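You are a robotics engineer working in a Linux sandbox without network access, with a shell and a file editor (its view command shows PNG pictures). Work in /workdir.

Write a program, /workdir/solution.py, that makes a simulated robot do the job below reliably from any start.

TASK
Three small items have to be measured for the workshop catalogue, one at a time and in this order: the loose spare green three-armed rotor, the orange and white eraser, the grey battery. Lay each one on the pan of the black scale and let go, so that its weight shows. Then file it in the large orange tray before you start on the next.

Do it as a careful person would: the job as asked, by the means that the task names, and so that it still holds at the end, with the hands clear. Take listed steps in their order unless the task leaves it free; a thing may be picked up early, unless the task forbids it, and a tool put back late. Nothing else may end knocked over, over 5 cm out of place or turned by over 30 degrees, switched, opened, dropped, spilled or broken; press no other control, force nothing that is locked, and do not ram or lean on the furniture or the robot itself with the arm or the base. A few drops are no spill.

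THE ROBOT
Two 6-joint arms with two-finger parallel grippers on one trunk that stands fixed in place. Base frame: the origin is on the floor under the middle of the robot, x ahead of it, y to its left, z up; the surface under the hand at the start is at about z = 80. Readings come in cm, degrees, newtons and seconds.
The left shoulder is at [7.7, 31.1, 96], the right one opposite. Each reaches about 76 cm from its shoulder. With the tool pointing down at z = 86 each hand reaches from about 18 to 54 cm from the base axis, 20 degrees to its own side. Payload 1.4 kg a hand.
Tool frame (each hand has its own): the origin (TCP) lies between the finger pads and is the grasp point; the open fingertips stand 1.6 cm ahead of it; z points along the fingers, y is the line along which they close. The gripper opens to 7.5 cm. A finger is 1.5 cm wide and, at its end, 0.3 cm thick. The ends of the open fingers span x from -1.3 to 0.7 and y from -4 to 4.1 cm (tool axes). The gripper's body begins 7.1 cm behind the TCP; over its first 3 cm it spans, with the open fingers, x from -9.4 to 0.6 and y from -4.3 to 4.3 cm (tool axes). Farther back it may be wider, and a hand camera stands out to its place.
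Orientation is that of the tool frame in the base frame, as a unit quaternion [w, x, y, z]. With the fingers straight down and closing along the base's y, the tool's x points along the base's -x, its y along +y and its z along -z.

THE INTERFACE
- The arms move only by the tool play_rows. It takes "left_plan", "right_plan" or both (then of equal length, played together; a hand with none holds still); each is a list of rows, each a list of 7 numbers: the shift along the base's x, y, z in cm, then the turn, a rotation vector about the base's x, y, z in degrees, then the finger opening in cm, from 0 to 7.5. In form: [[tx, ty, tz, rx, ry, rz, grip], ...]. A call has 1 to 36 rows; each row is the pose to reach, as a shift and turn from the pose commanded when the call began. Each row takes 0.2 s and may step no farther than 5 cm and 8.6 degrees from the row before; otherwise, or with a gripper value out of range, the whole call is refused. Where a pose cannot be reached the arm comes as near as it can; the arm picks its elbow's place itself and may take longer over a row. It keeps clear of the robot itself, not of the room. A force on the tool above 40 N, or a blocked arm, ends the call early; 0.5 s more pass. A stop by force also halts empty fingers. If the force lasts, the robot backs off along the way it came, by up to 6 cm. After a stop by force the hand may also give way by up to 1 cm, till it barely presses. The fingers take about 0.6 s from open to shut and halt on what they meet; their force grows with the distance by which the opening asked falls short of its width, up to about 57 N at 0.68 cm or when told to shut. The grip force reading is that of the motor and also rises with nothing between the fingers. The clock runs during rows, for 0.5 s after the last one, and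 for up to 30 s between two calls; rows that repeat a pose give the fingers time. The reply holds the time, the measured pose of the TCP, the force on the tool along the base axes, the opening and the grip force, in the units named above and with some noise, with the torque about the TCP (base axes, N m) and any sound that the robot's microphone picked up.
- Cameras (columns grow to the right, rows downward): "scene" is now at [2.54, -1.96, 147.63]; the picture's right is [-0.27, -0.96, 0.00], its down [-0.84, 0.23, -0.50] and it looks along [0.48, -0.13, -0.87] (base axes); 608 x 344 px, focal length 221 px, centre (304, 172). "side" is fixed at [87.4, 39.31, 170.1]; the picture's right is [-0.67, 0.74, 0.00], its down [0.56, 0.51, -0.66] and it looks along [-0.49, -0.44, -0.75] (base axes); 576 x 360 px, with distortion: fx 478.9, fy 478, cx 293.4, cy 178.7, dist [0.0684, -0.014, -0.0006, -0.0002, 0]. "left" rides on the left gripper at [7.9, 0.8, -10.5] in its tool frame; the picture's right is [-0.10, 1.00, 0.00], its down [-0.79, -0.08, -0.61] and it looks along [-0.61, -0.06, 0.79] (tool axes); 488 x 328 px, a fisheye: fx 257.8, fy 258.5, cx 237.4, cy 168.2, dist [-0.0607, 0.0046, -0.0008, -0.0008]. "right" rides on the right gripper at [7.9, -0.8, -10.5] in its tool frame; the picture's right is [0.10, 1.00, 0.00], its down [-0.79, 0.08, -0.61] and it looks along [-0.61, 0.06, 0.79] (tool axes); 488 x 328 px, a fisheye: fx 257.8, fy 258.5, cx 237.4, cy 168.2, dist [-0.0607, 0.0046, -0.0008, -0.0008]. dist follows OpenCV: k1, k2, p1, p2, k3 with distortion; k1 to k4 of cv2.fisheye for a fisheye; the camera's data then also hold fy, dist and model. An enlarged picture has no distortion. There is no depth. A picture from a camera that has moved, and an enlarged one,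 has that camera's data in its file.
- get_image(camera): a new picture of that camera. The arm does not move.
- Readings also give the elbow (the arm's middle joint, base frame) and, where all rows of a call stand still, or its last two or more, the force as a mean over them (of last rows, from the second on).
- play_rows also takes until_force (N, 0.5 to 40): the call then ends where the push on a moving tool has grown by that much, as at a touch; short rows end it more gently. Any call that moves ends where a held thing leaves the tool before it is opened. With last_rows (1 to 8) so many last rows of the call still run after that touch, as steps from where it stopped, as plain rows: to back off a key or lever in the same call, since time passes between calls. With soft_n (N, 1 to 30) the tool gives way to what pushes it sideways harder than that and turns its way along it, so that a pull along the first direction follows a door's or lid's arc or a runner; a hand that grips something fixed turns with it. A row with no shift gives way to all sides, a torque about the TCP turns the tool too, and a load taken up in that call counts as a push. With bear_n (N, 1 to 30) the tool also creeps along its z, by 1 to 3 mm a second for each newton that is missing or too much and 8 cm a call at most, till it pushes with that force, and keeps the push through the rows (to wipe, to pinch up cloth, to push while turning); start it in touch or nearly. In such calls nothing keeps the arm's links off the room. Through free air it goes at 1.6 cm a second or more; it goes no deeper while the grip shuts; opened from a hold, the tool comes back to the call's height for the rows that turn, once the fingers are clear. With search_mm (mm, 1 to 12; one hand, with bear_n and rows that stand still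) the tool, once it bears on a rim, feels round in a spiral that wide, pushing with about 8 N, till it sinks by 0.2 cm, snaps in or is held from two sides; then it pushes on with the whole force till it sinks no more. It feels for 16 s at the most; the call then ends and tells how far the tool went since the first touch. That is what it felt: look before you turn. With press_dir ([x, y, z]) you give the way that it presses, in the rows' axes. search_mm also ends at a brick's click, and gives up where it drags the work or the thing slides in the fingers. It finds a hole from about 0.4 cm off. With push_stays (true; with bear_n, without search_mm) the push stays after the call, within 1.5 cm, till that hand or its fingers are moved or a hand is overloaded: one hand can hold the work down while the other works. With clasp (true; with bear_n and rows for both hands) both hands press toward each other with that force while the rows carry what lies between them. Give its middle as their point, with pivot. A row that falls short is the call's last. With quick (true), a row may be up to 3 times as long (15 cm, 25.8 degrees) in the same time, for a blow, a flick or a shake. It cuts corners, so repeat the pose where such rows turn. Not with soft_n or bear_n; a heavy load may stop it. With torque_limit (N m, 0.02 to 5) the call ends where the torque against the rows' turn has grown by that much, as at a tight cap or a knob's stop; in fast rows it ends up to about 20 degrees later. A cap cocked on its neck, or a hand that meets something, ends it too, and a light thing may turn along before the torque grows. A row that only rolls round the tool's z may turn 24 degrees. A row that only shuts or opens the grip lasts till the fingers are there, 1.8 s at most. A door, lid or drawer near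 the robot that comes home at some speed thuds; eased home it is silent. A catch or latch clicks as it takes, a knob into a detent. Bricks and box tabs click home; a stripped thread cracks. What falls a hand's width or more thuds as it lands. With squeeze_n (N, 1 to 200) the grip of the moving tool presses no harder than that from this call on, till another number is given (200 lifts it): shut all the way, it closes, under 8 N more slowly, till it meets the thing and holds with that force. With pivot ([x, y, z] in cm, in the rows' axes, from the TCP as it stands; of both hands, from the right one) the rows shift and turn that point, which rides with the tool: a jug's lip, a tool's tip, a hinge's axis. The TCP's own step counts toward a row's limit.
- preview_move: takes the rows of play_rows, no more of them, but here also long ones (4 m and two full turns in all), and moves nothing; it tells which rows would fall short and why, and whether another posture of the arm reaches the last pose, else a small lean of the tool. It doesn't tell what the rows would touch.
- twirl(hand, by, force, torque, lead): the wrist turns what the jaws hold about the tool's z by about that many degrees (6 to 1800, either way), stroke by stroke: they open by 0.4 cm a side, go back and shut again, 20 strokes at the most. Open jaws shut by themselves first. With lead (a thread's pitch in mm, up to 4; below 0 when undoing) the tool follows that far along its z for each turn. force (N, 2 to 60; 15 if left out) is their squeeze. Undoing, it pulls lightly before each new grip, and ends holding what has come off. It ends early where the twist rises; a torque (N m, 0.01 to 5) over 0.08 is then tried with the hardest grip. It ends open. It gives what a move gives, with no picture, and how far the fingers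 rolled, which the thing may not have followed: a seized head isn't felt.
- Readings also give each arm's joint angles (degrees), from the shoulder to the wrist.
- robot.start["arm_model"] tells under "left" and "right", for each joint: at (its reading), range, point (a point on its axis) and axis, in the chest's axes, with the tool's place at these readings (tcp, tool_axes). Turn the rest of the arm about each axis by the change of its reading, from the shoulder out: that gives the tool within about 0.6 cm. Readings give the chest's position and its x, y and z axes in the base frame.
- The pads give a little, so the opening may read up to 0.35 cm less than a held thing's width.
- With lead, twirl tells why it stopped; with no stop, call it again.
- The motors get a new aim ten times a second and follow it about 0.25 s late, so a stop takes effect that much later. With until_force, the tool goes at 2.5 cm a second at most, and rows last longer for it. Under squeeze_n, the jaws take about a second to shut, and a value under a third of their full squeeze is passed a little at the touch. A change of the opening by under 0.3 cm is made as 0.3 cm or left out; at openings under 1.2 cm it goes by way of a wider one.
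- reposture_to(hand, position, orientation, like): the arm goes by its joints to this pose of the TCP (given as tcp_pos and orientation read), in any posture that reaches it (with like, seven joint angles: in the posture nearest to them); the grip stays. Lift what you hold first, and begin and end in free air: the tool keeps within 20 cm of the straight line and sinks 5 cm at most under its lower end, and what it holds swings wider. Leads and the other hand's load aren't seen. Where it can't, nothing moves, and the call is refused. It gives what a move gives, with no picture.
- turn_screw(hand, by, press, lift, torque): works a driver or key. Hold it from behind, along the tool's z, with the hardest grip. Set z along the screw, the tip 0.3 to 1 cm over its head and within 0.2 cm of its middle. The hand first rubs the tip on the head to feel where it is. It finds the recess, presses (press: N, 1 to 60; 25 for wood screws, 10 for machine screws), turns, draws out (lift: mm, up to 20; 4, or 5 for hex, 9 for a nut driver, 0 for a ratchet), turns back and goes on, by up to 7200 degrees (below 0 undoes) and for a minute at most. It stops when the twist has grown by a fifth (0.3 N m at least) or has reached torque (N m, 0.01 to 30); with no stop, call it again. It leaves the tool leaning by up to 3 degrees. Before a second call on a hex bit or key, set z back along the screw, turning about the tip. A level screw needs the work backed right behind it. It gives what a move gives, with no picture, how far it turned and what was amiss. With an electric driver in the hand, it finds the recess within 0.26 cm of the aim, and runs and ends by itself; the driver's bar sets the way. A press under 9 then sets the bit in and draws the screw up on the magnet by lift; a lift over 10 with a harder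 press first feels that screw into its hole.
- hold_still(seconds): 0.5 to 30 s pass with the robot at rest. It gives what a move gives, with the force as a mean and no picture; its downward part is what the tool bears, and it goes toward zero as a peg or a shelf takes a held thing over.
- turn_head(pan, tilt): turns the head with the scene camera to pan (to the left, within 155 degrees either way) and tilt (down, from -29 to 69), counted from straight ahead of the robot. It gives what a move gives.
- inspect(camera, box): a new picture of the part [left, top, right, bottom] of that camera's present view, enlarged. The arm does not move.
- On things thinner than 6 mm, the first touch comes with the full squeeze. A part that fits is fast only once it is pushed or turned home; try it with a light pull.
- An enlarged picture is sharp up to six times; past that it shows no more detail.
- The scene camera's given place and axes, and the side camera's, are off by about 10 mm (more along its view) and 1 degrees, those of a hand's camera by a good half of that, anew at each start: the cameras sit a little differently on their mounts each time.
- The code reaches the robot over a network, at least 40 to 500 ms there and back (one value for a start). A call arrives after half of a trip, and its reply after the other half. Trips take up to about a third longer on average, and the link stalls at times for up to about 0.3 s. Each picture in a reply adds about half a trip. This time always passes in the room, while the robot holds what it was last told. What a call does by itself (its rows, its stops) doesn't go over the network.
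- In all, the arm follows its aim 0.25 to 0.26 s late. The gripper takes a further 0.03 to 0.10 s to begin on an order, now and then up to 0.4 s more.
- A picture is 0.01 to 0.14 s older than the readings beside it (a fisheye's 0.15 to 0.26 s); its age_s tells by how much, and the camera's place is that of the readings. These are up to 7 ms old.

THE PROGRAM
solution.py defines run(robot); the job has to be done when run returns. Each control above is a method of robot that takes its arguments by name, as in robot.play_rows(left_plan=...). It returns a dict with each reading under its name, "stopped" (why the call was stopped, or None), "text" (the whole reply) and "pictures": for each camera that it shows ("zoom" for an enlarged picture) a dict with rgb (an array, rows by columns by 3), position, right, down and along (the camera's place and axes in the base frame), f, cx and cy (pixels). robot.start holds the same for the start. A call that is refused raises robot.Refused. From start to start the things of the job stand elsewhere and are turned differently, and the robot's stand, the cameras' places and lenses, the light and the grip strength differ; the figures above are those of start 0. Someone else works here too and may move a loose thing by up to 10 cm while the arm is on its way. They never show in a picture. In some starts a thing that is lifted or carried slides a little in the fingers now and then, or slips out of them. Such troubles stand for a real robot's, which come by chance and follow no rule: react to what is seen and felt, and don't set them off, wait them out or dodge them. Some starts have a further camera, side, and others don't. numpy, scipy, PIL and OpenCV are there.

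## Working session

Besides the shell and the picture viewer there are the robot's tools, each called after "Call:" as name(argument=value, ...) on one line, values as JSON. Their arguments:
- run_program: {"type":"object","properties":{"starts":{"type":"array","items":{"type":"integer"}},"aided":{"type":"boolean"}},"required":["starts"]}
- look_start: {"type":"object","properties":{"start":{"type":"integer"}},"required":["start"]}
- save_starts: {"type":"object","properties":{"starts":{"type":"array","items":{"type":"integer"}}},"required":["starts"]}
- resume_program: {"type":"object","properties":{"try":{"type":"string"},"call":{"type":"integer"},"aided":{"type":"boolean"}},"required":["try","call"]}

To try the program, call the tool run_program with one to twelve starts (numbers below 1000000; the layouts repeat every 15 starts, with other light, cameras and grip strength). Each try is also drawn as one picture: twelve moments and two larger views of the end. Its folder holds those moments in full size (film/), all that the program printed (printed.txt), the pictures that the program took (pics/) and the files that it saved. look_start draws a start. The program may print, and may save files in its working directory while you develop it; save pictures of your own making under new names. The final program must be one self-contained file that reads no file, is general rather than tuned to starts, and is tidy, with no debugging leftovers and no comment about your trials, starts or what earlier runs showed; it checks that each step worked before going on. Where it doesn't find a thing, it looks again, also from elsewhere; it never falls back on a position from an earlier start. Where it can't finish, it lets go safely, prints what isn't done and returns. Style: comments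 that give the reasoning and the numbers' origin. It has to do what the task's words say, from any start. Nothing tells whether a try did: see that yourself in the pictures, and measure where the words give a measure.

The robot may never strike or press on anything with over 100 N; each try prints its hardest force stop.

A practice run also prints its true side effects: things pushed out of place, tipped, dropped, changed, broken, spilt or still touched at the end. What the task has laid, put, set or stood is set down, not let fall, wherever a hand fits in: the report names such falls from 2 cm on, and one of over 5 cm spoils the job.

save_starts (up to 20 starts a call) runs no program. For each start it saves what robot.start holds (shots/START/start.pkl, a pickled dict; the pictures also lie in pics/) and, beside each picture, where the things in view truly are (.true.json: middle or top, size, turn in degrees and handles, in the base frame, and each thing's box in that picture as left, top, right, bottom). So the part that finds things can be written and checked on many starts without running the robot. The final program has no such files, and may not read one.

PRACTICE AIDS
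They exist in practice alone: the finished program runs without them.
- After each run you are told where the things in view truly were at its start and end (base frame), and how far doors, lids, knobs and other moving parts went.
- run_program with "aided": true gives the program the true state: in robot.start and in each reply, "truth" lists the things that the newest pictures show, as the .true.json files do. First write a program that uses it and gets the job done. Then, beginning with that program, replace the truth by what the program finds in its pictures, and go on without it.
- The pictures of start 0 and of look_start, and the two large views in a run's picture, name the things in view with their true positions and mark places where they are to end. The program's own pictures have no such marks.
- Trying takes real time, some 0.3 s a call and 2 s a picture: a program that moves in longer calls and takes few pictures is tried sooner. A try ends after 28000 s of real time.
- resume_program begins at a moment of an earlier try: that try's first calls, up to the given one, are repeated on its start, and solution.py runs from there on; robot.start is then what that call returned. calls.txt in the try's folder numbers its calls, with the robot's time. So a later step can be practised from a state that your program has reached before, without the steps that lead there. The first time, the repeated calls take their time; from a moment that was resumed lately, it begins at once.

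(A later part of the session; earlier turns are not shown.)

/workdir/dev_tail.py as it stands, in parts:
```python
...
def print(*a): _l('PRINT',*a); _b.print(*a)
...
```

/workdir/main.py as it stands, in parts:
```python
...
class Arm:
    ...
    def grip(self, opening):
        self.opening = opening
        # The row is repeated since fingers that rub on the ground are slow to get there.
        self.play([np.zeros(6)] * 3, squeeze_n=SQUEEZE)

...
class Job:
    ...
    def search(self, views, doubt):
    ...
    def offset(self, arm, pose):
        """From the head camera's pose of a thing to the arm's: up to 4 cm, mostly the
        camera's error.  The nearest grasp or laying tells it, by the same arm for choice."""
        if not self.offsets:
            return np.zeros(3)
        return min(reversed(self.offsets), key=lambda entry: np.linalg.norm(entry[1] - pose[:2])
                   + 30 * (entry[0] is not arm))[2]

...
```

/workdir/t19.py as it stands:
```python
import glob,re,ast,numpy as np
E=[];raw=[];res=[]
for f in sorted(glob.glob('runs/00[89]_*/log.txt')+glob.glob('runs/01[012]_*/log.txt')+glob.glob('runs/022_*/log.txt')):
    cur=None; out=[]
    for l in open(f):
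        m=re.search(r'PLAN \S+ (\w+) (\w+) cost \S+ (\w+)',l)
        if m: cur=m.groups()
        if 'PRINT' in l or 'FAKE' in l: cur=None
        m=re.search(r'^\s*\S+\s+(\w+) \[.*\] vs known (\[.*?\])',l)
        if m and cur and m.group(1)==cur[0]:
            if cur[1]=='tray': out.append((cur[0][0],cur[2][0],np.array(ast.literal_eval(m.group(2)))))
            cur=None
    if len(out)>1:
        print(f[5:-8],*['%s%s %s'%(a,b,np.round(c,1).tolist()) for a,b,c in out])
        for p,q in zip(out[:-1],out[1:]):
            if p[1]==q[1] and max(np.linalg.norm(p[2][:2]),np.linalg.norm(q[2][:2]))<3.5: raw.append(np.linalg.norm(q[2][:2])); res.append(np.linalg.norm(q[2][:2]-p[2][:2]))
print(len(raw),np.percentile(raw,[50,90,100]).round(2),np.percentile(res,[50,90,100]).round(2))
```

Call:
run_program(starts=[1010,1012,1000,1005,1008,1019], aided=true)

```text
start 1010: the program ran to its end; ended at 467 s after 298 calls; force stops 0; side effects: none; picture: runs/024_start1010/film.png
truly, at the start (base frame, cm): spare printed rotor without magnets middle [49.1, 17.6, 80.5], turned 120.0 degrees; bench scale pan top [48.1, 0.0, 81.8], turned -90.0 degrees; orange block tray top [44.8, -27.0, 80.2], turned -56.0 degrees; eraser middle [39.2, 12.9, 80.6], turned 124.0 degrees; grey battery middle [40.8, 29.3, 80.5], turned 126.0 degrees; bench scale tare button middle [37.7, -5.5, 81.9], slid to -0.0 (shut 0.0, open 0.2); bench scale middle [46.3, 0.0, 80.9], turned -90.0 degrees; orange block tray middle [44.8, -27.0, 80.8], turned -56.0 degrees; pencil middle [52.8, 49.5, 80.4], turned -85.0 degrees; yellow release key middle [63.6, -6.1, 83.8], slid to -0.0 (shut 0.0, open 0.5); start tile middle [65.0, -7.0, 82.5], turned -90.0 degrees; riser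 block middle [65.0, -7.0, 80.6], turned -150.0 degrees; medium rail middle [65.0, -16.0, 81.8], turned -90.0 degrees; green lever middle [65.0, -25.0, 85.8], turned to -0.0 degrees (shut 0.0, open 360.0); blue ball middle [65.1, 10.5, 81.1], turned -90.0 degrees
truly, at the end (base frame, cm): spare printed rotor without magnets middle [46.8, -29.5, 80.7], turned 58.0 degrees; bench scale pan top [48.1, 0.0, 81.8], turned -90.0 degrees; orange block tray top [44.8, -27.0, 80.2], turned -56.0 degrees; eraser middle [42.5, -22.6, 80.8], turned -166.0 degrees; grey battery middle [42.3, -26.7, 80.7], turned 148.0 degrees; pencil middle [52.8, 49.5, 80.4], turned -85.0 degrees; orange block tray middle [44.8, -27.0, 80.8], turned -56.0 degrees; catch tile middle [65.0, -49.0, 88.6], turned -90.0 degrees; riser block middle [65.0, -49.0, 87.6], turned -30.0 degrees; riser block middle [65.0, -49.0, 86.6], turned -90.0 degrees; riser block middle [65.0, -49.0, 85.6], turned -90.0 degrees; riser block middle [65.0, -49.0, 84.6], turned -90.0 degrees; red release key middle [63.1, -62.1, 83.3], slid to -0.0 (shut 0.0, open 0.5); riser block middle [65.0, -49.0, 83.6], turned -30.0 degrees; riser block middle [65.0, -49.0, 82.6], turned -30.0 degrees; riser block middle [65.0, -49.0, 81.6], turned 90.0 degrees
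truly, parts that move: bench scale tare button slides from 0 (shut) to 2 (open) mm: -0 at the start, -0 to -0 on the way, -0 at the end; yellow release key slides from 0 (shut) to 5 (open) mm: -0 at the start, -0 to -0 on the way, -0 at the end; green lever turns from 0 (shut) to 360 (open) degrees: -0 at the start, -0 to -0 on the way, -0 at the end; red release key slides from 0 (shut) to 5 (open) mm: -0 at the start, -0 to -0 on the way, -0 at the end
All three items are weighed and filed.

start 1012: the program ran to its end; ended at 386 s after 280 calls; force stops 0; side effects: none; picture: runs/024_start1012/film.png
truly, at the start (base frame, cm): spare printed rotor without magnets middle [53.2, 18.5, 80.5], turned -49.0 degrees; bench scale pan top [47.3, 1.8, 81.8], turned -90.0 degrees; orange block tray top [54.9, -23.8, 80.2], turned 2.0 degrees; eraser middle [42.3, 15.5, 80.6], turned -53.0 degrees; grey battery middle [34.9, 17.9, 80.5], turned 0.0 degrees; bench scale tare button middle [36.9, -3.7, 81.9], slid to -0.0 (shut 0.0, open 0.2); bench scale middle [45.5, 1.8, 80.9], turned -90.0 degrees; orange block tray middle [54.9, -23.8, 80.8], turned 2.0 degrees; green ball middle [63.8, 14.8, 81.1], turned -90.0 degrees; orange battery middle [62.7, 29.1, 80.7], turned -86.0 degrees; blue ball middle [64.3, 12.3, 81.1], turned -90.0 degrees; medium rail middle [70.0, -11.0, 81.8], turned -90.0 degrees; ball lift middle [70.0, -20.1, 85.6], turned -90.0 degrees; yellow battery tray middle [64.5, 26.8, 80.5], turned -84.0 degrees; wooden ball dish middle [65.5, 13.8, 81.1], turned -90.0 degrees; start tile middle [70.0, -2.0, 82.5], turned -90.0 degrees
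truly, at the end (base frame, cm): spare printed rotor without magnets middle [51.7, -23.4, 80.7], turned -105.0 degrees; bench scale pan top [47.3, 1.8, 81.8], turned -90.0 degrees; orange block tray top [55.0, -23.8, 80.2], turned 2.0 degrees; eraser middle [59.6, -25.6, 80.8], turned 1.0 degrees; grey battery middle [58.3, -21.2, 80.7], turned 1.0 degrees; pencil middle [57.8, 54.5, 80.4], turned -85.0 degrees; orange block tray middle [55.0, -23.8, 80.8], turned 2.0 degrees
truly, parts that move: bench scale tare button slides from 0 (shut) to 2 (open) mm: -0 at the start, -0 to -0 on the way, -0 at the end; red release key slides from 0 (shut) to 5 (open) mm: -0 at the start, -0 to -0 on the way, -0 at the end; yellow release key slides from 0 (shut) to 5 (open) mm: -0 at the start, -0 to -0 on the way, -0 at the end; green lever turns from 0 (shut) to 360 (open) degrees: -0 at the start, -0 to -0 on the way, -0 at the end
All three items are weighed and filed.

start 1000: the program ran to its end; ended at 436 s after 334 calls; force stops 0; side effects: none; picture: runs/024_start1000/film.png
truly, at the start (base frame, cm): spare printed rotor without magnets middle [49.7, 27.2, 80.5], turned -68.0 degrees; bench scale pan top [42.3, 4.7, 81.8], turned -90.0 degrees; orange block tray top [48.5, -30.2, 80.2], turned -102.0 degrees; eraser middle [34.3, 20.0, 80.6], turned -102.0 degrees; grey battery middle [35.2, 36.5, 80.5], turned -96.0 degrees; bench scale tare button middle [31.9, -0.8, 81.9], slid to -0.0 (shut 0.0, open 0.2); bench scale middle [40.5, 4.7, 80.9], turned -90.0 degrees; orange battery middle [57.7, 32.0, 80.7], turned -86.0 degrees; yellow battery tray middle [59.5, 29.7, 80.5], turned -84.0 degrees; orange battery middle [60.8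, 32.0, 80.7], turned -98.0 degrees; pencil middle [52.8, 49.5, 80.4], turned -85.0 degrees; green ball middle [58.8, 17.7, 81.1], turned -90.0 degrees; blue ball middle [59.3, 15.2, 81.1], turned -90.0 degrees; orange block tray middle [48.5, -30.2, 80.8], turned -102.0 degrees; wooden ball dish middle [60.5, 16.7, 81.1], turned -90.0 degrees; silver ball middle [61.4, 18.1, 81.1], turned -90.0 degrees
truly, at the end (base frame, cm): spare printed rotor without magnets middle [47.4, -31.9, 80.7], turned -118.0 degrees; bench scale pan top [42.3, 4.7, 81.8], turned -90.0 degrees; orange block tray top [48.5, -30.2, 80.2], turned -102.0 degrees; eraser middle [50.2, -25.5, 80.8], turned 15.0 degrees; grey battery middle [45.5, -35.4, 80.7], turned 166.0 degrees; pencil middle [52.8, 49.5, 80.4], turned -85.0 degrees; orange block tray middle [48.5, -30.2, 80.8], turned -102.0 degrees; catch tile middle [65.0, -49.0, 88.6], turned -90.0 degrees; riser block middle [65.0, -49.0, 87.6], turned -30.0 degrees; riser block middle [65.0, -49.0, 86.6], turned -90.0 degrees; riser block middle [65.0, -49.0, 85.6], turned -90.0 degrees; orange battery middle [57.7, 32.0, 80.7], turned -86.0 degrees; riser block middle [65.0, -49.0, 84.6], turned -90.0 degrees; riser block middle [65.0, -49.0, 83.6], turned -30.0 degrees; red release key middle [63.1, -62.1, 83.3], slid to -0.0 (shut 0.0, open 0.5); riser block middle [65.0, -49.0, 82.6], turned -30.0 degrees
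truly, parts that move: bench scale tare button slides from 0 (shut) to 2 (open) mm: -0 at the start, -0 to -0 on the way, -0 at the end; yellow release key slides from 0 (shut) to 5 (open) mm: -0 at the start, -0 to -0 on the way, -0 at the end; red release key slides from 0 (shut) to 5 (open) mm: -0 at the start, -0 to -0 on the way, -0 at the end; test key slides from 0 (shut) to 3 (open) mm: -0 at the start, -0 to -0 on the way, -0 at the end; green lever turns from 0 (shut) to 360 (open) degrees: -0 at the start, -0 to -0 on the way, -0 at the end
Looking again: the rotor is not where it was expected.
All three items are weighed and filed.

start 1005: the program ran to its end; ended at 368 s after 267 calls; force stops 0; side effects: none; picture: runs/024_start1005/film.png
truly, at the start (base frame, cm): spare printed rotor without magnets middle [53.2, 11.9, 80.5], turned -97.0 degrees; bench scale pan top [47.3, -6.1, 81.8], turned -90.0 degrees; orange block tray top [49.5, -35.0, 80.2], turned -133.0 degrees; eraser middle [34.3, 11.1, 80.6], turned 98.0 degrees; grey battery middle [34.7, 18.5, 80.5], turned 41.0 degrees; bench scale tare button middle [36.9, -11.6, 81.9], slid to -0.0 (shut 0.0, open 0.2); bench scale middle [45.5, -6.1, 80.9], turned -90.0 degrees; pencil middle [57.8, 49.5, 80.4], turned -85.0 degrees; orange block tray middle [49.5, -35.0, 80.8], turned -133.0 degrees
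truly, at the end (base frame, cm): spare printed rotor without magnets middle [46.3, -38.3, 80.7], turned 107.0 degrees; bench scale pan top [47.3, -6.1, 81.8], turned -90.0 degrees; orange block tray top [49.5, -35.0, 80.2], turned -133.0 degrees; eraser middle [53.2, -31.2, 80.8], turned -12.0 degrees; grey battery middle [51.0, -35.6, 80.7], turned 33.0 degrees; orange block tray middle [49.5, -35.0, 80.8], turned -133.0 degrees; pencil middle [57.8, 49.5, 80.4], turned -85.0 degrees; bench scale tare button middle [36.9, -11.6, 81.9], slid to -0.0 (shut 0.0, open 0.2); catch tile middle [70.0, -49.0, 88.6], turned -90.0 degrees
truly, parts that move: bench scale tare button slides from 0 (shut) to 2 (open) mm: -0 at the start, -0 to -0 on the way, -0 at the end; green lever turns from 0 (shut) to 360 (open) degrees: -0 at the start, -0 to -0 on the way, -0 at the end; yellow release key slides from 0 (shut) to 5 (open) mm: -0 at the start, -0 to -0 on the way, -0 at the end
All three items are weighed and filed.

start 1008: the program ran to its end; ended at 461 s after 300 calls; force stops 0; side effects: none; picture: runs/024_start1008/film.png
truly, at the start (base frame, cm): spare printed rotor without magnets middle [38.5, 23.1, 80.5], turned -26.0 degrees; bench scale pan top [39.0, 5.0, 81.8], turned -90.0 degrees; orange block tray top [41.1, -29.0, 80.2], turned -105.0 degrees; eraser middle [31.2, 22.0, 80.6], turned -90.0 degrees; grey battery middle [29.4, 33.0, 80.5], turned -110.0 degrees; bench scale tare button middle [28.6, -0.5, 81.9], slid to -0.0 (shut 0.0, open 0.2); bench scale middle [37.2, 5.0, 80.9], turned -90.0 degrees; green ball middle [55.5, 18.0, 81.1], turned -90.0 degrees; orange battery middle [54.4, 32.3, 80.7], turned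 -86.0 degrees; blue ball middle [56.0, 15.5, 81.1], turned -90.0 degrees; yellow battery tray middle [56.2, 30.0, 80.5], turned -84.0 degrees; wooden ball dish middle [57.2, 17.0, 81.1], turned -90.0 degrees; silver ball middle [58.1, 18.4, 81.1], turned -90.0 degrees; orange battery middle [57.5, 32.3, 80.7], turned -98.0 degrees; red ball middle [58.6, 15.7, 81.1], turned -90.0 degrees; orange block tray middle [41.1, -29.0, 80.8], turned -105.0 degrees
truly, at the end (base frame, cm): spare printed rotor without magnets middle [38.2, -32.1, 80.7], turned -76.0 degrees; bench scale pan top [39.0, 5.0, 81.8], turned -90.0 degrees; orange block tray top [41.1, -29.0, 80.2], turned -105.0 degrees; eraser middle [43.3, -24.5, 80.8], turned -16.0 degrees; grey battery middle [42.6, -29.5, 80.7], turned 179.0 degrees; pencil middle [52.8, 54.5, 80.4], turned -85.0 degrees; orange block tray middle [41.1, -29.0, 80.8], turned -105.0 degrees; orange battery middle [54.4, 32.3, 80.7], turned -86.0 degrees; red release key middle [63.1, -57.1, 83.3], slid to -0.0 (shut 0.0, open 0.5); orange battery middle [57.5, 32.3, 80.7], turned -98.0 degrees; catch tile middle [65.0, -44.0, 88.6], turned -90.0 degrees; yellow battery tray middle [56.2, 30.0, 80.5], turned -84.0 degrees; riser block middle [65.0, -44.0, 87.6], turned -30.0 degrees; riser block middle [65.0, -44.0, 86.6], turned -90.0 degrees; riser block middle [65.0, -44.0, 85.6], turned -90.0 degrees; riser block middle [65.0, -44.0, 84.6], turned -90.0 degrees
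truly, parts that move: bench scale tare button slides from 0 (shut) to 2 (open) mm: -0 at the start, -0 to -0 on the way, -0 at the end; red release key slides from 0 (shut) to 5 (open) mm: -0 at the start, -0 to -0 on the way, -0 at the end; yellow release key slides from 0 (shut) to 5 (open) mm: -0 at the start, -0 to -0 on the way, -0 at the end; green lever turns from 0 (shut) to 360 (open) degrees: -0 at the start, -0 to -0 on the way, -0 at the end
Looking again: the rotor is gone from under the hand.
All three items are weighed and filed.

start 1019: the program ran to its end; ended at 425 s after 279 calls; force stops 0; side effects: none; picture: runs/024_start1019/film.png
truly, at the start (base frame, cm): spare printed rotor without magnets middle [45.5, 18.4, 80.5], turned -158.0 degrees; bench scale pan top [47.3, 0.7, 81.8], turned -90.0 degrees; orange block tray top [48.5, -17.6, 80.2], turned -172.0 degrees; eraser middle [37.8, 16.6, 80.6], turned -83.0 degrees; grey battery middle [35.2, 26.9, 80.5], turned 109.0 degrees; bench scale tare button middle [36.9, -4.8, 81.9], slid to -0.0 (shut 0.0, open 0.2); bench scale middle [45.5, 0.7, 80.9], turned -90.0 degrees; orange block tray middle [48.5, -17.6, 80.8], turned -172.0 degrees; orange battery middle [62.7, 28.0, 80.7], turned -86.0 degrees; yellow battery tray middle [64.5, 25.7, 80.5], turned -84.0 degrees; green ball middle [63.8, 13.7, 81.1], turned -90.0 degrees; orange battery middle [65.8, 28.0, 80.7], turned -98.0 degrees; blue ball middle [64.3, 11.2, 81.1], turned -90.0 degrees; wooden ball dish middle [65.5, 12.7, 81.1], turned -90.0 degrees; silver ball middle [66.4, 14.1, 81.1], turned -90.0 degrees; red ball middle [66.9, 11.4, 81.1], turned -90.0 degrees
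truly, at the end (base frame, cm): spare printed rotor without magnets middle [43.5, -17.3, 80.7], turned -162.0 degrees; bench scale pan top [47.3, 0.7, 81.8], turned -90.0 degrees; orange block tray top [48.5, -17.6, 80.2], turned -172.0 degrees; eraser middle [53.0, -17.9, 80.8], turned 18.0 degrees; grey battery middle [46.6, -19.8, 80.7], turned -162.0 degrees; pencil middle [57.8, 54.5, 80.4], turned -85.0 degrees
truly, parts that move: bench scale tare button slides from 0 (shut) to 2 (open) mm: -0 at the start, -0 to -0 on the way, -0 at the end; yellow release key slides from 0 (shut) to 5 (open) mm: -0 at the start, -0 to -0 on the way, -0 at the end; red release key slides from 0 (shut) to 5 (open) mm: -0 at the start, -0 to -0 on the way, -0 at the end; test key slides from 0 (shut) to 3 (open) mm: -0 at the start, -0 to -0 on the way, -0 at the end; green lever turns from 0 (shut) to 360 (open) degrees: -0 at the start, -0 to -0 on the way, -0 at the end
All three items are weighed and filed.
```

```bash
cd /workdir && sed -e "s#sorted(glob.glob('runs/00\[89\]_\*/log.txt').*):#sorted(glob.glob('runs/024_*/log.txt')):#" t19.py > t20.py && python3 t20.py; echo; sed -e "s/cur\[1\]=='tray'/cur[1]=='scale'/" t20.py | python3 -; grep -h "drawn\|picked" runs/024_start1000/log.txt | cut -c1-120; sed -n 700,760p main.py
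```

```text
024_start1000 rr [-1.6, 1.7, 2.1] er [1.5, -0.4, -0.6] br [0.4, 0.3, 3.5]
024_start1005 rr [-1.3, 1.0, 4.0] er [1.2, -0.5, 2.6] br [-0.4, 0.1, 4.6]
024_start1008 rr [0.4, -0.5, -1.4] er [-0.1, -0.1, -1.3] br [-0.3, 0.0, 0.5]
024_start1010 rr [-0.6, 1.0, -2.8] er [-0.4, -0.3, -0.9] br [-0.2, 0.4, -2.1]
024_start1012 rr [-0.4, 0.7, -0.1] er [0.1, 0.1, 0.7] br [-0.7, -0.5, 0.6]
024_start1019 rr [-1.5, -0.4, 2.1] er [0.4, 0.2, 2.3] br [-0.1, 0.1, 4.9]
12 [0.46 1.22 1.56] [1.11 2.78 3.76]

024_start1000 rl [0.2, 0.6, 5.2] el [0.1, 0.4, 5.6] bl [-0.1, 0.0, 4.2]
024_start1005 rl [0.1, -0.1, -0.9] er [-0.9, -0.5, 3.4] bl [0.2, 0.0, 0.1]
024_start1008 rl [0.5, 0.0, 0.3] el [-0.3, 0.4, 1.0] bl [-0.1, -0.2, 0.6]
024_start1010 rl [-0.4, 1.0, 3.3] el [-0.3, -0.7, 4.8] bl [0.3, 0.1, 5.7]
024_start1012 rl [0.1, 0.4, -0.9] el [-0.0, -0.0, 0.8] bl [-0.3, 0.1, -0.0]
024_start1019 rl [0.2, 0.3, -1.4] el [-0.0, -0.1, -0.3] bl [-0.6, 0.4, 0.6]
10 [0.33 0.67 0.76] [0.54 1.12 1.67]
  51.2    picked offset [-0.38, 1.05, 0.0] sag 0.26 tip [52.21, 26.39, 80.25] true [49.8, 27.5, 80.5, -69.0, 0.0]
 159.8    picked offset [-1.21, 2.17, 0.0] sag 1.16 tip [40.55, 6.46, 82.9] true [42.2, 6.4, 82.3, -87.0, 1.0]
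 221.6    picked offset [-0.34, 0.63, 0.0] sag 0.21 tip [34.79, 19.81, 80.19] true [34.4, 20.0, 80.6, -103.0, 0.0]
 284.1    picked offset [-1.96, 2.14, 0.0] sag 1.3 tip [41.82, 6.86, 83.14] true [42.3, 5.1, 82.4, 6.0, 0.0]
 345.6    picked offset [-0.85, 1.58, 0.0] sag 0.19 tip [34.9, 37.24, 80.19] true [35.1, 36.5, 80.6, -96.0, 6.0]
 402.4    picked offset [-1.24, 2.26, 0.0] sag 1.3 tip [41.86, 6.46, 83.21] true [41.9, 4.9, 82.3, -176.0, 13.0]
            if item not in self.poses:
                if item in self.filed:      # the tray's near wall can hide it
                    continue
                self.survey()
            if item not in self.weighed and self.lies_in(item, SCALE):
                self.read_scale(item)
            if item not in self.weighed:
                return item, SCALE
            if not self.lies_in(item, TRAY):
                self.filed.discard(item)
                return item, TRAY
            self.filed.add(item)
        return None

    def offset(self, arm, pose):
        """From the head camera's pose of a thing to the arm's: up to 4 cm, mostly the
        camera's error.  The nearest grasp or laying tells it, by the same arm for choice."""
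        if not self.offsets:
            return np.zeros(3)
        return min(reversed(self.offsets), key=lambda entry: np.linalg.norm(entry[1] - pose[:2])
                   + 30 * (entry[0] is not arm))[2]

    def correct_aim(self):
        """An arm misses by much the same each time, so note how far off the last item lies."""
        (arm, item, spot), self.laid = self.laid, None
        # One that lies over 3.5 cm off, or turned, has rolled or was moved and tells nothing.
        if item in self.poses and item.close(self.poses[item], spot, 3.5, 15):
            miss = np.r_[self.poses[item][:2] - spot[:2], 0]
            self.offsets.append((arm, spot[:2], self.offset(arm, spot) - miss))

    # Planning

    def room(self, item, points, floor):
        """The distance from sets of points (..., m, 2) to what stands up from that floor.
        Beyond a wall it is negative: a finger there would take the tray along."""
        gaps = [other.gap(self.known[other], points) for other in ITEMS
                if other is not item and other in self.known]
        if floor == BENCH:
            gaps += [place.gap(self.poses[place], points) for place in (SCALE, TRAY)]
        elif floor == BENCH + TRAY.floor:
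            gaps.append(-TRAY.area.gap(self.poses[TRAY], points))
        else:   # The tare button must not be touched, so it gets a berth of its own.
            gaps.append(BUTTON.gap(self.poses[SCALE], points) - 0.8)
        return np.min(gaps, 0).min(-1)

    def spots(self, item, hold, place):
        """Poses for the item in a place, and what each costs."""
        middle = compose(self.poses[place], place.area[2:])
        grid = np.mgrid[-8:9, -5:6].reshape(2, -1).T
        poses = np.concatenate([np.c_[placed(grid, middle), np.full(len(grid), yaw)]
                                for yaw in range(0, 360, 15)])
        points = placed(np.vstack([item.footprint, finger_marks(hold, 0.8)]), poses)
        inside = -place.area.gap(self.poses[place], points).max(-1)
        poses, points, inside = poses[inside > 0.5], points[inside > 0.5], inside[inside > 0.5]
        # A thing lands within some 2 cm of its aim, so that much is kept from the edge.
        costs = (3 * np.maximum(2.3 - inside, 0)
                 + 3 * np.maximum(1.5 - self.room(item, points, BENCH + place.floor), 0)
                 + place.pull * np.linalg.norm(poses[:, :2] - middle[:2], axis=1))
        if place is SCALE and item is not ROTOR:
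            # Pointing away from the robot it suits either hand, and cannot roll off the bench.
            costs += 2 * np.abs(unit(poses[:, 2])[:, 1])
```

```bash
cd /workdir && cat > t21.py <<'E'
import glob,re,ast,numpy as np
S=[]
for f in sorted(glob.glob('runs/00[89]_*/log.txt')+glob.glob('runs/01[012]_*/log.txt')+glob.glob('runs/02[24]_*/log.txt')):
    cur=None; out=[]
    for l in open(f):
        m=re.search(r'PLAN \S+ (\w+) (\w+) cost \S+ (\w+)',l)
        if m: cur=m.groups()
        if 'PRINT' in l or 'FAKE' in l: cur=None
        m=re.search(r'^\s*\S+\s+(\w+) \[.*\] vs known (\[.*?\])',l)
        if m and cur and m.group(1)==cur[0]:
            e=np.array(ast.literal_eval(m.group(2)))[:2]
            if cur[1]=='tray' and np.linalg.norm(e)<3.5: out.append(e)
            cur=None
    if '024_' in f: out=list(np.cumsum(out,0))
    if len(out)==3: S.append(out)
for g in (0,.4,.5,.6,.7,.8,1):
    R=[]
    for o in S:
        c=g*o[0]
        for e in o[1:]: R.append(np.linalg.norm(e-c)); c=c+g*(e-c)
    print(g,len(R),np.percentile(R,[50,90,100]).round(2))
E
python3 t21.py
```

```text
0 68 [0.91 1.68 2.32]
0.4 68 [0.54 1.01 1.43]
0.5 68 [0.49 0.88 1.33]
0.6 68 [0.47 0.89 1.28]
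0.7 68 [0.47 0.88 1.26]
0.8 68 [0.47 0.93 1.29]
1 68 [0.53 1.13 1.56]
```

```bash
cd /workdir && python3 - <<'E'
s=open('main.py').read()
def rep(old,new):
    global s
    assert s.count(old)==1,old
    s=s.replace(old,new)
rep('''        """An arm misses by much the same each time, so note how far off the last item lies."""
''','''        """Allow for how far the last item lies from its spot.  Some two thirds of such a
        miss are the arm's own and will recur; the rest is how the item sat in the grip."""
''')
rep("self.offset(arm, spot) - miss))","self.offset(arm, spot) - miss * 2 / 3))")
open('main.py','w').write(s)
E
cp main.py solution.py; cp main.py main_v5.py; md5sum solution.py; awk 'length>100' solution.py | wc -l; diff main_v4.py solution.py
```

```text
5bce03c750b38255ae96d1c6087182fc  solution.py
0
610a611
>         self.laid = None        # (arm, item, spot) of a move that has not been looked at yet
715c716
<         camera's error.  The nearest grasp tells it, one by the same arm for choice."""
---
>         camera's error.  The nearest grasp or laying tells it, by the same arm for choice."""
720a722,730
>     def correct_aim(self):
>         """Allow for how far the last item lies from its spot.  Some two thirds of such a
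>         miss are the arm's own and will recur; the rest is how the item sat in the grip."""
>         (arm, item, spot), self.laid = self.laid, None
>         # One that lies over 3.5 cm off, or turned, has rolled or was moved and tells nothing.
>         if item in self.poses and item.close(self.poses[item], spot, 3.5, 15):
>             miss = np.r_[self.poses[item][:2] - spot[:2], 0]
>             self.offsets.append((arm, spot[:2], self.offset(arm, spot) - miss * 2 / 3))
> 
877c887,889
<                 return arm.set_down(aim, BENCH + place.floor)
---
>                 arm.set_down(aim, BENCH + place.floor)
>                 self.laid = arm, item, spot
>                 return
938a951,952
>                 if self.laid:
>                     self.correct_aim()
```

Call:
run_program(starts=[45000,45016,45032,45048,45064,45080,45096,45112], aided=false)

```text
start 45000: the program ran to its end; ended at 499 s after 329 calls; force stops 0; side effects: none; picture: runs/025_start45000/film.png
truly, at the start (base frame, cm): spare printed rotor without magnets middle [53.2, 11.9, 80.5], turned -97.0 degrees; bench scale pan top [47.3, -6.1, 81.8], turned -90.0 degrees; orange block tray top [49.5, -35.0, 80.2], turned -133.0 degrees; eraser middle [34.3, 11.1, 80.6], turned 98.0 degrees; grey battery middle [34.7, 18.5, 80.5], turned 41.0 degrees; bench scale tare button middle [36.9, -11.6, 81.9], slid to -0.0 (shut 0.0, open 0.2); bench scale middle [45.5, -6.1, 80.9], turned -90.0 degrees; orange block tray middle [49.5, -35.0, 80.8], turned -133.0 degrees; orange battery middle [62.7, 21.2, 80.7], turned -86.0 degrees; green ball middle [63.8, 6.9, 81.1], turned -90.0 degrees; yellow battery tray middle [64.5, 18.9, 80.5], turned -84.0 degrees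; blue ball middle [64.3, 4.4, 81.1], turned -90.0 degrees; orange battery middle [65.8, 21.2, 80.7], turned -98.0 degrees; wooden ball dish middle [65.5, 5.9, 81.1], turned -90.0 degrees; silver ball middle [66.4, 7.3, 81.1], turned -90.0 degrees; yellow release key middle [68.6, -6.1, 83.8], slid to -0.0 (shut 0.0, open 0.5)
truly, at the end (base frame, cm): spare printed rotor without magnets middle [47.0, -36.3, 80.7], turned -133.0 degrees; bench scale pan top [47.3, -6.1, 81.8], turned -90.0 degrees; orange block tray top [49.5, -35.0, 80.2], turned -133.0 degrees; eraser middle [52.7, -30.7, 80.8], turned -12.0 degrees; grey battery middle [51.7, -34.6, 80.7], turned 33.0 degrees; orange block tray middle [49.5, -35.0, 80.8], turned -133.0 degrees; pencil middle [57.8, 49.5, 80.4], turned -85.0 degrees; bench scale tare button middle [36.9, -11.6, 81.9], slid to -0.0 (shut 0.0, open 0.2)
truly, parts that move: bench scale tare button slides from 0 (shut) to 2 (open) mm: -0 at the start, -0 to -0 on the way, -0 at the end; yellow release key slides from 0 (shut) to 5 (open) mm: -0 at the start, -0 to -0 on the way, -0 at the end; green lever turns from 0 (shut) to 360 (open) degrees: -0 at the start, -0 to -0 on the way, -0 at the end; test key slides from 0 (shut) to 3 (open) mm: -0 at the start, -0 to -0 on the way, -0 at the end
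Looking again: the left arm stopped: stopped in row 3 (left hand): the held thing left the tool; the commanded pose is now the measured one.
Looking again: the rotor is gone from under the hand.
All three items are weighed and filed.

start 45016: the program ran to its end; ended at 399 s after 287 calls; force stops 0; side effects: none; picture: runs/025_start45016/film.png
truly, at the start (base frame, cm): spare printed rotor without magnets middle [50.5, 24.5, 80.5], turned -8.0 degrees; bench scale pan top [47.3, -6.0, 81.8], turned -90.0 degrees; orange block tray top [50.0, -28.5, 80.2], turned 159.0 degrees; eraser middle [53.3, 12.5, 80.6], turned 143.0 degrees; grey battery middle [35.9, 14.3, 80.5], turned 79.0 degrees; bench scale tare button middle [36.9, -11.5, 81.9], slid to -0.0 (shut 0.0, open 0.2); bench scale middle [45.5, -6.0, 80.9], turned -90.0 degrees; orange block tray middle [50.0, -28.5, 80.8], turned 159.0 degrees; pencil middle [57.8, 49.5, 80.4], turned -85.0 degrees; yellow release key middle [68.6, -6.1, 83.8], slid to -0.0 (shut 0.0, open 0.5); blue ball middle [64.3, 4.5, 81.1], turned -90.0 degrees; green ball middle [63.8, 7.0, 81.1], turned -90.0 degrees; start tile middle [70.0, -7.0, 82.5], turned -90.0 degrees; wooden ball dish middle [65.5, 6.0, 81.1], turned -90.0 degrees; medium rail middle [70.0, -16.0, 81.8], turned -90.0 degrees; riser block middle [70.0, -7.0, 80.6], turned -150.0 degrees
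truly, at the end (base frame, cm): spare printed rotor without magnets middle [53.2, -30.5, 80.7], turned -123.0 degrees; bench scale pan top [47.3, -6.0, 81.8], turned -90.0 degrees; orange block tray top [50.0, -28.5, 80.2], turned 159.0 degrees; eraser middle [45.5, -28.0, 80.8], turned 178.0 degrees; grey battery middle [45.0, -23.7, 80.7], turned 27.0 degrees; pencil middle [57.8, 49.5, 80.4], turned -85.0 degrees; orange block tray middle [50.0, -28.5, 80.8], turned 159.0 degrees; bench scale tare button middle [36.9, -11.5, 81.9], slid to -0.0 (shut 0.0, open 0.2)
truly, parts that move: bench scale tare button slides from 0 (shut) to 2 (open) mm: -0 at the start, -0 to -0 on the way, -0 at the end; yellow release key slides from 0 (shut) to 5 (open) mm: -0 at the start, -0 to -0 on the way, -0 at the end; test key slides from 0 (shut) to 3 (open) mm: -0 at the start, -0 to -0 on the way, -0 at the end; green lever turns from 0 (shut) to 360 (open) degrees: -0 at the start, -0 to -0 on the way, -0 at the end
All three items are weighed and filed.

start 45032: the program ran to its end; ended at 391 s after 285 calls; force stops 0; side effects: none; picture: runs/025_start45032/film.png
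truly, at the start (base frame, cm): spare printed rotor without magnets middle [41.9, 16.7, 80.5], turned -21.0 degrees; bench scale pan top [37.3, -10.7, 81.8], turned -90.0 degrees; orange block tray top [36.4, -45.3, 80.2], turned -64.0 degrees; eraser middle [32.2, 6.3, 80.6], turned -81.0 degrees; grey battery middle [24.7, 13.8, 80.5], turned 83.0 degrees; bench scale tare button middle [26.9, -16.2, 81.9], slid to -0.0 (shut 0.0, open 0.2); bench scale middle [35.5, -10.7, 80.9], turned -90.0 degrees; pencil middle [47.8, 44.5, 80.4], turned -85.0 degrees; green lever middle [60.0, -30.0, 85.8], turned to -0.0 degrees (shut 0.0, open 360.0); yellow release key middle [58.6, -11.1, 83.8], slid to -0.0 (shut 0.0, open 0.5); medium rail middle [60.0, -21.0, 81.8], turned -90.0 degrees; orange block tray middle [36.4, -45.3, 80.8], turned -64.0 degrees; ball lift middle [60.0, -30.1, 85.6], turned -90.0 degrees; start tile middle [60.0, -12.0, 82.5], turned -90.0 degrees; riser block middle [60.0, -12.0, 80.6], turned -150.0 degrees; black wire middle [59.3, -34.4, 81.1]
truly, at the end (base frame, cm): spare printed rotor without magnets middle [33.7, -41.4, 80.7], turned -150.0 degrees; bench scale pan top [37.3, -10.7, 81.8], turned -90.0 degrees; orange block tray top [36.4, -45.3, 80.2], turned -64.0 degrees; eraser middle [39.3, -48.4, 80.8], turned 151.0 degrees; grey battery middle [36.1, -51.6, 80.7], turned -14.0 degrees; orange block tray middle [36.4, -45.3, 80.8], turned -64.0 degrees; pencil middle [47.8, 44.5, 80.4], turned -85.0 degrees; catch tile middle [60.0, -54.0, 88.6], turned -90.0 degrees; riser block middle [60.0, -54.0, 87.6], turned -30.0 degrees; riser block middle [60.0, -54.0, 86.6], turned -90.0 degrees; riser block middle [60.0, -54.0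, 85.6], turned -90.0 degrees; long rail middle [60.0, -42.0, 89.1], turned -90.0 degrees; riser block middle [60.0, -54.0, 84.6], turned -90.0 degrees; riser block middle [60.0, -54.0, 83.6], turned -30.0 degrees; riser block middle [60.0, -54.0, 82.6], turned -30.0 degrees; riser block middle [60.0, -54.0, 81.6], turned 90.0 degrees
truly, parts that move: bench scale tare button slides from 0 (shut) to 2 (open) mm: -0 at the start, -0 to -0 on the way, -0 at the end; green lever turns from 0 (shut) to 360 (open) degrees: -0 at the start, -0 to -0 on the way, -0 at the end; yellow release key slides from 0 (shut) to 5 (open) mm: -0 at the start, -0 to -0 on the way, -0 at the end; test key slides from 0 (shut) to 3 (open) mm: -0 at the start, -0 to -0 on the way, -0 at the end
All three items are weighed and filed.

start 45048: the program ran to its end; ended at 377 s after 292 calls; force stops 0; side effects: none; picture: runs/025_start45048/film.png
truly, at the start (base frame, cm): spare printed rotor without magnets middle [38.5, 23.1, 80.5], turned -26.0 degrees; bench scale pan top [39.0, 5.0, 81.8], turned -90.0 degrees; orange block tray top [41.1, -29.0, 80.2], turned -105.0 degrees; eraser middle [31.2, 22.0, 80.6], turned -90.0 degrees; grey battery middle [29.4, 33.0, 80.5], turned -110.0 degrees; bench scale tare button middle [28.6, -0.5, 81.9], slid to -0.0 (shut 0.0, open 0.2); bench scale middle [37.2, 5.0, 80.9], turned -90.0 degrees; orange battery middle [54.4, 32.3, 80.7], turned -86.0 degrees; green ball middle [55.5, 18.0, 81.1], turned -90.0 degrees; blue ball middle [56.0, 15.5, 81.1], turned -90.0 degrees; yellow battery tray middle [56.2, 30.0, 80.5], turned -84.0 degrees; wooden ball dish middle [57.2, 17.0, 81.1], turned -90.0 degrees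; silver ball middle [58.1, 18.4, 81.1], turned -90.0 degrees; orange battery middle [57.5, 32.3, 80.7], turned -98.0 degrees; red ball middle [58.6, 15.7, 81.1], turned -90.0 degrees; orange block tray middle [41.1, -29.0, 80.8], turned -105.0 degrees
truly, at the end (base frame, cm): spare printed rotor without magnets middle [41.8, -33.8, 80.7], turned -122.0 degrees; bench scale pan top [39.0, 5.0, 81.8], turned -90.0 degrees; orange block tray top [41.1, -29.0, 80.2], turned -105.0 degrees; eraser middle [43.0, -24.9, 80.8], turned -17.0 degrees; grey battery middle [38.0, -30.8, 80.7], turned 179.0 degrees; pencil middle [52.8, 54.5, 80.4], turned -85.0 degrees; orange block tray middle [41.1, -29.0, 80.8], turned -105.0 degrees; orange battery middle [54.4, 32.3, 80.7], turned -86.0 degrees; orange battery middle [57.5, 32.3, 80.7], turned -98.0 degrees; catch tile middle [65.0, -44.0, 88.6], turned -90.0 degrees; riser block middle [65.0, -44.0, 87.6], turned -30.0 degrees; yellow battery tray middle [56.2, 30.0, 80.5], turned -84.0 degrees; riser block middle [65.0, -44.0, 86.6], turned -90.0 degrees; riser block middle [65.0, -44.0, 85.6], turned -90.0 degrees; riser block middle [65.0, -44.0, 84.6], turned -90.0 degrees; start tile middle [64.6, -58.0, 82.0], turned -90.0 degrees
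truly, parts that move: bench scale tare button slides from 0 (shut) to 2 (open) mm: -0 at the start, -0 to -0 on the way, -0 at the end; yellow release key slides from 0 (shut) to 5 (open) mm: -0 at the start, -0 to -0 on the way, -0 at the end; red release key slides from 0 (shut) to 5 (open) mm: -0 at the start, -0 to -0 on the way, -0 at the end; green lever turns from 0 (shut) to 360 (open) degrees: -0 at the start, -0 to -0 on the way, -0 at the end
All three items are weighed and filed.

start 45064: the program ran to its end; ended at 426 s after 320 calls; force stops 0; side effects: none; picture: runs/025_start45064/film.png
truly, at the start (base frame, cm): spare printed rotor without magnets middle [44.4, 24.1, 80.5], turned 6.0 degrees; bench scale pan top [42.3, 4.0, 81.8], turned -90.0 degrees; orange block tray top [46.5, -27.4, 80.2], turned 32.0 degrees; eraser middle [33.5, 28.0, 80.6], turned -102.0 degrees; grey battery middle [30.9, 36.3, 80.5], turned 34.0 degrees; bench scale tare button middle [31.9, -1.5, 81.9], slid to -0.0 (shut 0.0, open 0.2); bench scale middle [40.5, 4.0, 80.9], turned -90.0 degrees; orange battery middle [57.7, 31.3, 80.7], turned -86.0 degrees; orange block tray middle [46.5, -27.4, 80.8], turned 32.0 degrees; yellow battery tray middle [59.5, 29.0, 80.5], turned -84.0 degrees; green ball middle [58.8, 17.0, 81.1], turned -90.0 degrees; orange battery middle [60.8, 31.3, 80.7], turned -98.0 degrees; blue ball middle [59.3, 14.5, 81.1], turned -90.0 degrees; yellow release key middle [63.6, -6.1, 83.8], slid to -0.0 (shut 0.0, open 0.5); wooden ball dish middle [60.5, 16.0, 81.1], turned -90.0 degrees; pencil middle [52.8, 49.5, 80.4], turned -85.0 degrees
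truly, at the end (base frame, cm): spare printed rotor without magnets middle [42.0, -27.9, 80.7], turned -120.0 degrees; bench scale pan top [42.3, 4.0, 81.8], turned -90.0 degrees; orange block tray top [46.5, -27.4, 80.2], turned 32.0 degrees; eraser middle [49.6, -24.6, 80.8], turned 1.0 degrees; grey battery middle [46.7, -29.3, 80.7], turned 1.0 degrees; pencil middle [52.8, 49.5, 80.4], turned -85.0 degrees; orange block tray middle [46.5, -27.4, 80.8], turned 32.0 degrees; catch tile middle [65.0, -49.0, 88.6], turned -90.0 degrees; riser block middle [65.0, -49.0, 86.6], turned -90.0 degrees; riser block middle [65.0, -49.0, 85.6], turned -90.0 degrees; riser block middle [65.0, -49.0, 84.6], turned -90.0 degrees; red release key middle [63.1, -62.1, 83.3], slid to -0.0 (shut 0.0, open 0.5); riser block middle [65.0, -49.0, 83.6], turned -30.0 degrees; orange battery middle [57.7, 31.3, 80.7], turned -86.0 degrees; riser block middle [65.0, -49.0, 82.6], turned -30.0 degrees; riser block middle [65.0, -49.0, 81.6], turned 90.0 degrees
truly, parts that move: bench scale tare button slides from 0 (shut) to 2 (open) mm: -0 at the start, -0 to -0 on the way, -0 at the end; yellow release key slides from 0 (shut) to 5 (open) mm: -0 at the start, -0 to -0 on the way, -0 at the end; red release key slides from 0 (shut) to 5 (open) mm: -0 at the start, -0 to -0 on the way, -0 at the end; test key slides from 0 (shut) to 3 (open) mm: -0 at the start, -0 to -0 on the way, -0 at the end; green lever turns from 0 (shut) to 360 (open) degrees: -0 at the start, -0 to -0 on the way, -0 at the end
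Looking again: the fingers did not get round the eraser.
All three items are weighed and filed.

start 45080: the program ran to its end; ended at 584 s after 322 calls; force stops 0; side effects: none; picture: runs/025_start45080/film.png
truly, at the start (base frame, cm): spare printed rotor without magnets middle [49.1, 17.6, 80.5], turned 120.0 degrees; bench scale pan top [48.1, 0.0, 81.8], turned -90.0 degrees; orange block tray top [44.8, -27.0, 80.2], turned -56.0 degrees; eraser middle [39.2, 12.9, 80.6], turned 124.0 degrees; grey battery middle [40.8, 29.3, 80.5], turned 126.0 degrees; bench scale tare button middle [37.7, -5.5, 81.9], slid to -0.0 (shut 0.0, open 0.2); bench scale middle [46.3, 0.0, 80.9], turned -90.0 degrees; orange block tray middle [44.8, -27.0, 80.8], turned -56.0 degrees; pencil middle [52.8, 49.5, 80.4], turned -85.0 degrees; yellow release key middle [63.6, -6.1, 83.8], slid to -0.0 (shut 0.0, open 0.5); start tile middle [65.0, -7.0, 82.5], turned -90.0 degrees; riser block middle [65.0, -7.0, 80.6], turned -150.0 degrees; medium rail middle [65.0, -16.0, 81.8], turned -90.0 degrees; green lever middle [65.0, -25.0, 85.8], turned to -0.0 degrees (shut 0.0, open 360.0); blue ball middle [65.1, 10.5, 81.1], turned -90.0 degrees
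truly, at the end (base frame, cm): spare printed rotor without magnets middle [46.6, -30.5, 80.7], turned 58.0 degrees; bench scale pan top [48.1, 0.0, 81.8], turned -90.0 degrees; orange block tray top [44.8, -27.0, 80.2], turned -56.0 degrees; eraser middle [42.7, -22.8, 80.8], turned -166.0 degrees; grey battery middle [41.5, -27.7, 80.7], turned 163.0 degrees; pencil middle [52.8, 49.5, 80.4], turned -85.0 degrees; orange block tray middle [44.8, -27.0, 80.8], turned -56.0 degrees; catch tile middle [65.0, -49.0, 88.6], turned -90.0 degrees; riser block middle [65.0, -49.0, 87.6], turned -30.0 degrees; riser block middle [65.0, -49.0, 86.6], turned -90.0 degrees; riser block middle [65.0, -49.0, 85.6], turned -90.0 degrees; riser block middle [65.0, -49.0, 84.6], turned -90.0 degrees; riser block middle [65.0, -49.0, 83.6], turned -30.0 degrees; riser block middle [65.0, -49.0, 82.6], turned -30.0 degrees; riser block middle [65.0, -49.0, 81.6], turned 90.0 degrees; long rail middle [65.0, -37.0, 89.1], turned -90.0 degrees
truly, parts that move: bench scale tare button slides from 0 (shut) to 2 (open) mm: -0 at the start, -0 to -0 on the way, -0 at the end; yellow release key slides from 0 (shut) to 5 (open) mm: -0 at the start, -0 to -0 on the way, -0 at the end; green lever turns from 0 (shut) to 360 (open) degrees: -0 at the start, -0 to -0 on the way, -0 at the end; red release key slides from 0 (shut) to 5 (open) mm: -0 at the start, -0 to -0 on the way, -0 at the end; test key slides from 0 (shut) to 3 (open) mm: -0 at the start, -0 to -0 on the way, -0 at the end; tester bay contact spring slides from 0 (shut) to 2 (open) mm: -0 at the start, -0 to -0 on the way, -0 at the end
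Looking again: the rotor is gone from under the hand.
Looking again: the rotor is not where it was expected.
All three items are weighed and filed.

start 45096: the program ran to its end; ended at 388 s after 276 calls; force stops 0; side effects: none; picture: runs/025_start45096/film.png
truly, at the start (base frame, cm): spare printed rotor without magnets middle [41.9, 17.3, 80.5], turned -100.0 degrees; bench scale pan top [37.3, -6.2, 81.8], turned -90.0 degrees; orange block tray top [38.4, -37.0, 80.2], turned -18.0 degrees; eraser middle [26.2, 18.4, 80.6], turned -92.0 degrees; grey battery middle [34.0, 24.5, 80.5], turned 133.0 degrees; bench scale tare button middle [26.9, -11.7, 81.9], slid to -0.0 (shut 0.0, open 0.2); bench scale middle [35.5, -6.2, 80.9], turned -90.0 degrees; pencil middle [47.8, 49.5, 80.4], turned -85.0 degrees; yellow release key middle [58.6, -6.1, 83.8], slid to -0.0 (shut 0.0, open 0.5); orange block tray middle [38.4, -37.0, 80.8], turned -18.0 degrees; wooden ball dish middle [55.5, 5.8, 81.1], turned -90.0 degrees; start tile middle [60.0, -7.0, 82.5], turned -90.0 degrees; riser block middle [60.0, -7.0, 80.6], turned -150.0 degrees; medium rail middle [60.0, -16.0, 81.8], turned -90.0 degrees; green lever middle [60.0, -25.0, 85.8], turned to -0.0 degrees (shut 0.0, open 360.0); orange battery middle [52.7, 21.1, 80.7], turned -86.0 degrees
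truly, at the end (base frame, cm): spare printed rotor without magnets middle [33.9, -33.7, 80.7], turned 169.0 degrees; bench scale pan top [37.3, -6.2, 81.8], turned -90.0 degrees; orange block tray top [38.4, -37.0, 80.2], turned -18.0 degrees; eraser middle [41.3, -39.4, 80.8], turned -11.0 degrees; grey battery middle [33.7, -36.7, 80.7], turned -146.0 degrees; orange block tray middle [38.4, -37.0, 80.8], turned -18.0 degrees; pencil middle [47.8, 49.5, 80.4], turned -85.0 degrees; catch tile middle [60.0, -49.0, 88.6], turned -90.0 degrees; riser block middle [60.0, -49.0, 87.6], turned -30.0 degrees; riser block middle [60.0, -49.0, 86.6], turned -90.0 degrees; riser block middle [60.0, -49.0, 85.6], turned -90.0 degrees; riser block middle [60.0, -49.0, 84.6], turned -90.0 degrees; red release key middle [58.1, -62.1, 83.3], slid to -0.0 (shut 0.0, open 0.5); riser block middle [60.0, -49.0, 83.6], turned -30.0 degrees; riser block middle [60.0, -49.0, 82.6], turned -30.0 degrees; riser block middle [60.0, -49.0, 81.6], turned 90.0 degrees
truly, parts that move: bench scale tare button slides from 0 (shut) to 2 (open) mm: -0 at the start, -0 to -0 on the way, -0 at the end; yellow release key slides from 0 (shut) to 5 (open) mm: -0 at the start, -0 to -0 on the way, -0 at the end; green lever turns from 0 (shut) to 360 (open) degrees: -0 at the start, -0 to -0 on the way, -0 at the end; red release key slides from 0 (shut) to 5 (open) mm: -0 at the start, -0 to -0 on the way, -0 at the end; test key slides from 0 (shut) to 3 (open) mm: -0 at the start, -0 to -0 on the way, -0 at the end
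All three items are weighed and filed.

start 45112: the program ran to its end; ended at 454 s after 318 calls; force stops 0; side effects: none; picture: runs/025_start45112/film.png
truly, at the start (base frame, cm): spare printed rotor without magnets middle [53.2, 18.5, 80.5], turned -49.0 degrees; bench scale pan top [47.3, 1.8, 81.8], turned -90.0 degrees; orange block tray top [54.9, -23.8, 80.2], turned 2.0 degrees; eraser middle [42.3, 15.5, 80.6], turned -53.0 degrees; grey battery middle [34.9, 17.9, 80.5], turned 0.0 degrees; bench scale tare button middle [36.9, -3.7, 81.9], slid to -0.0 (shut 0.0, open 0.2); bench scale middle [45.5, 1.8, 80.9], turned -90.0 degrees; orange battery middle [62.7, 29.1, 80.7], turned -86.0 degrees; green ball middle [63.8, 14.8, 81.1], turned -90.0 degrees; yellow battery tray middle [64.5, 26.8, 80.5], turned -84.0 degrees; orange block tray middle [54.9, -23.8, 80.8], turned 2.0 degrees; blue ball middle [64.3, 12.3, 81.1], turned -90.0 degrees; orange battery middle [65.8, 29.1, 80.7], turned -98.0 degrees; wooden ball dish middle [65.5, 13.8, 81.1], turned -90.0 degrees; yellow release key middle [68.6, -1.1, 83.8], slid to -0.0 (shut 0.0, open 0.5); pencil middle [57.8, 54.5, 80.4], turned -85.0 degrees
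truly, at the end (base frame, cm): spare printed rotor without magnets middle [49.1, -23.0, 80.7], turned -59.0 degrees; bench scale pan top [47.3, 1.8, 81.8], turned -90.0 degrees; orange block tray top [54.9, -23.8, 80.2], turned 2.0 degrees; eraser middle [59.2, -25.0, 80.8], turned 0.0 degrees; grey battery middle [58.9, -20.5, 80.7], turned 1.0 degrees; pencil middle [57.8, 54.5, 80.4], turned -85.0 degrees; orange block tray middle [54.9, -23.8, 80.8], turned 2.0 degrees
truly, parts that move: bench scale tare button slides from 0 (shut) to 2 (open) mm: -0 at the start, -0 to -0 on the way, -0 at the end; yellow release key slides from 0 (shut) to 5 (open) mm: -0 at the start, -0 to -0 on the way, -0 at the end; red release key slides from 0 (shut) to 5 (open) mm: -0 at the start, -0 to -0 on the way, -0 at the end; green lever turns from 0 (shut) to 360 (open) degrees: -0 at the start, -0 to -0 on the way, -0 at the end
Looking again: the eraser is gone from under the hand.
All three items are weighed and filed.
```

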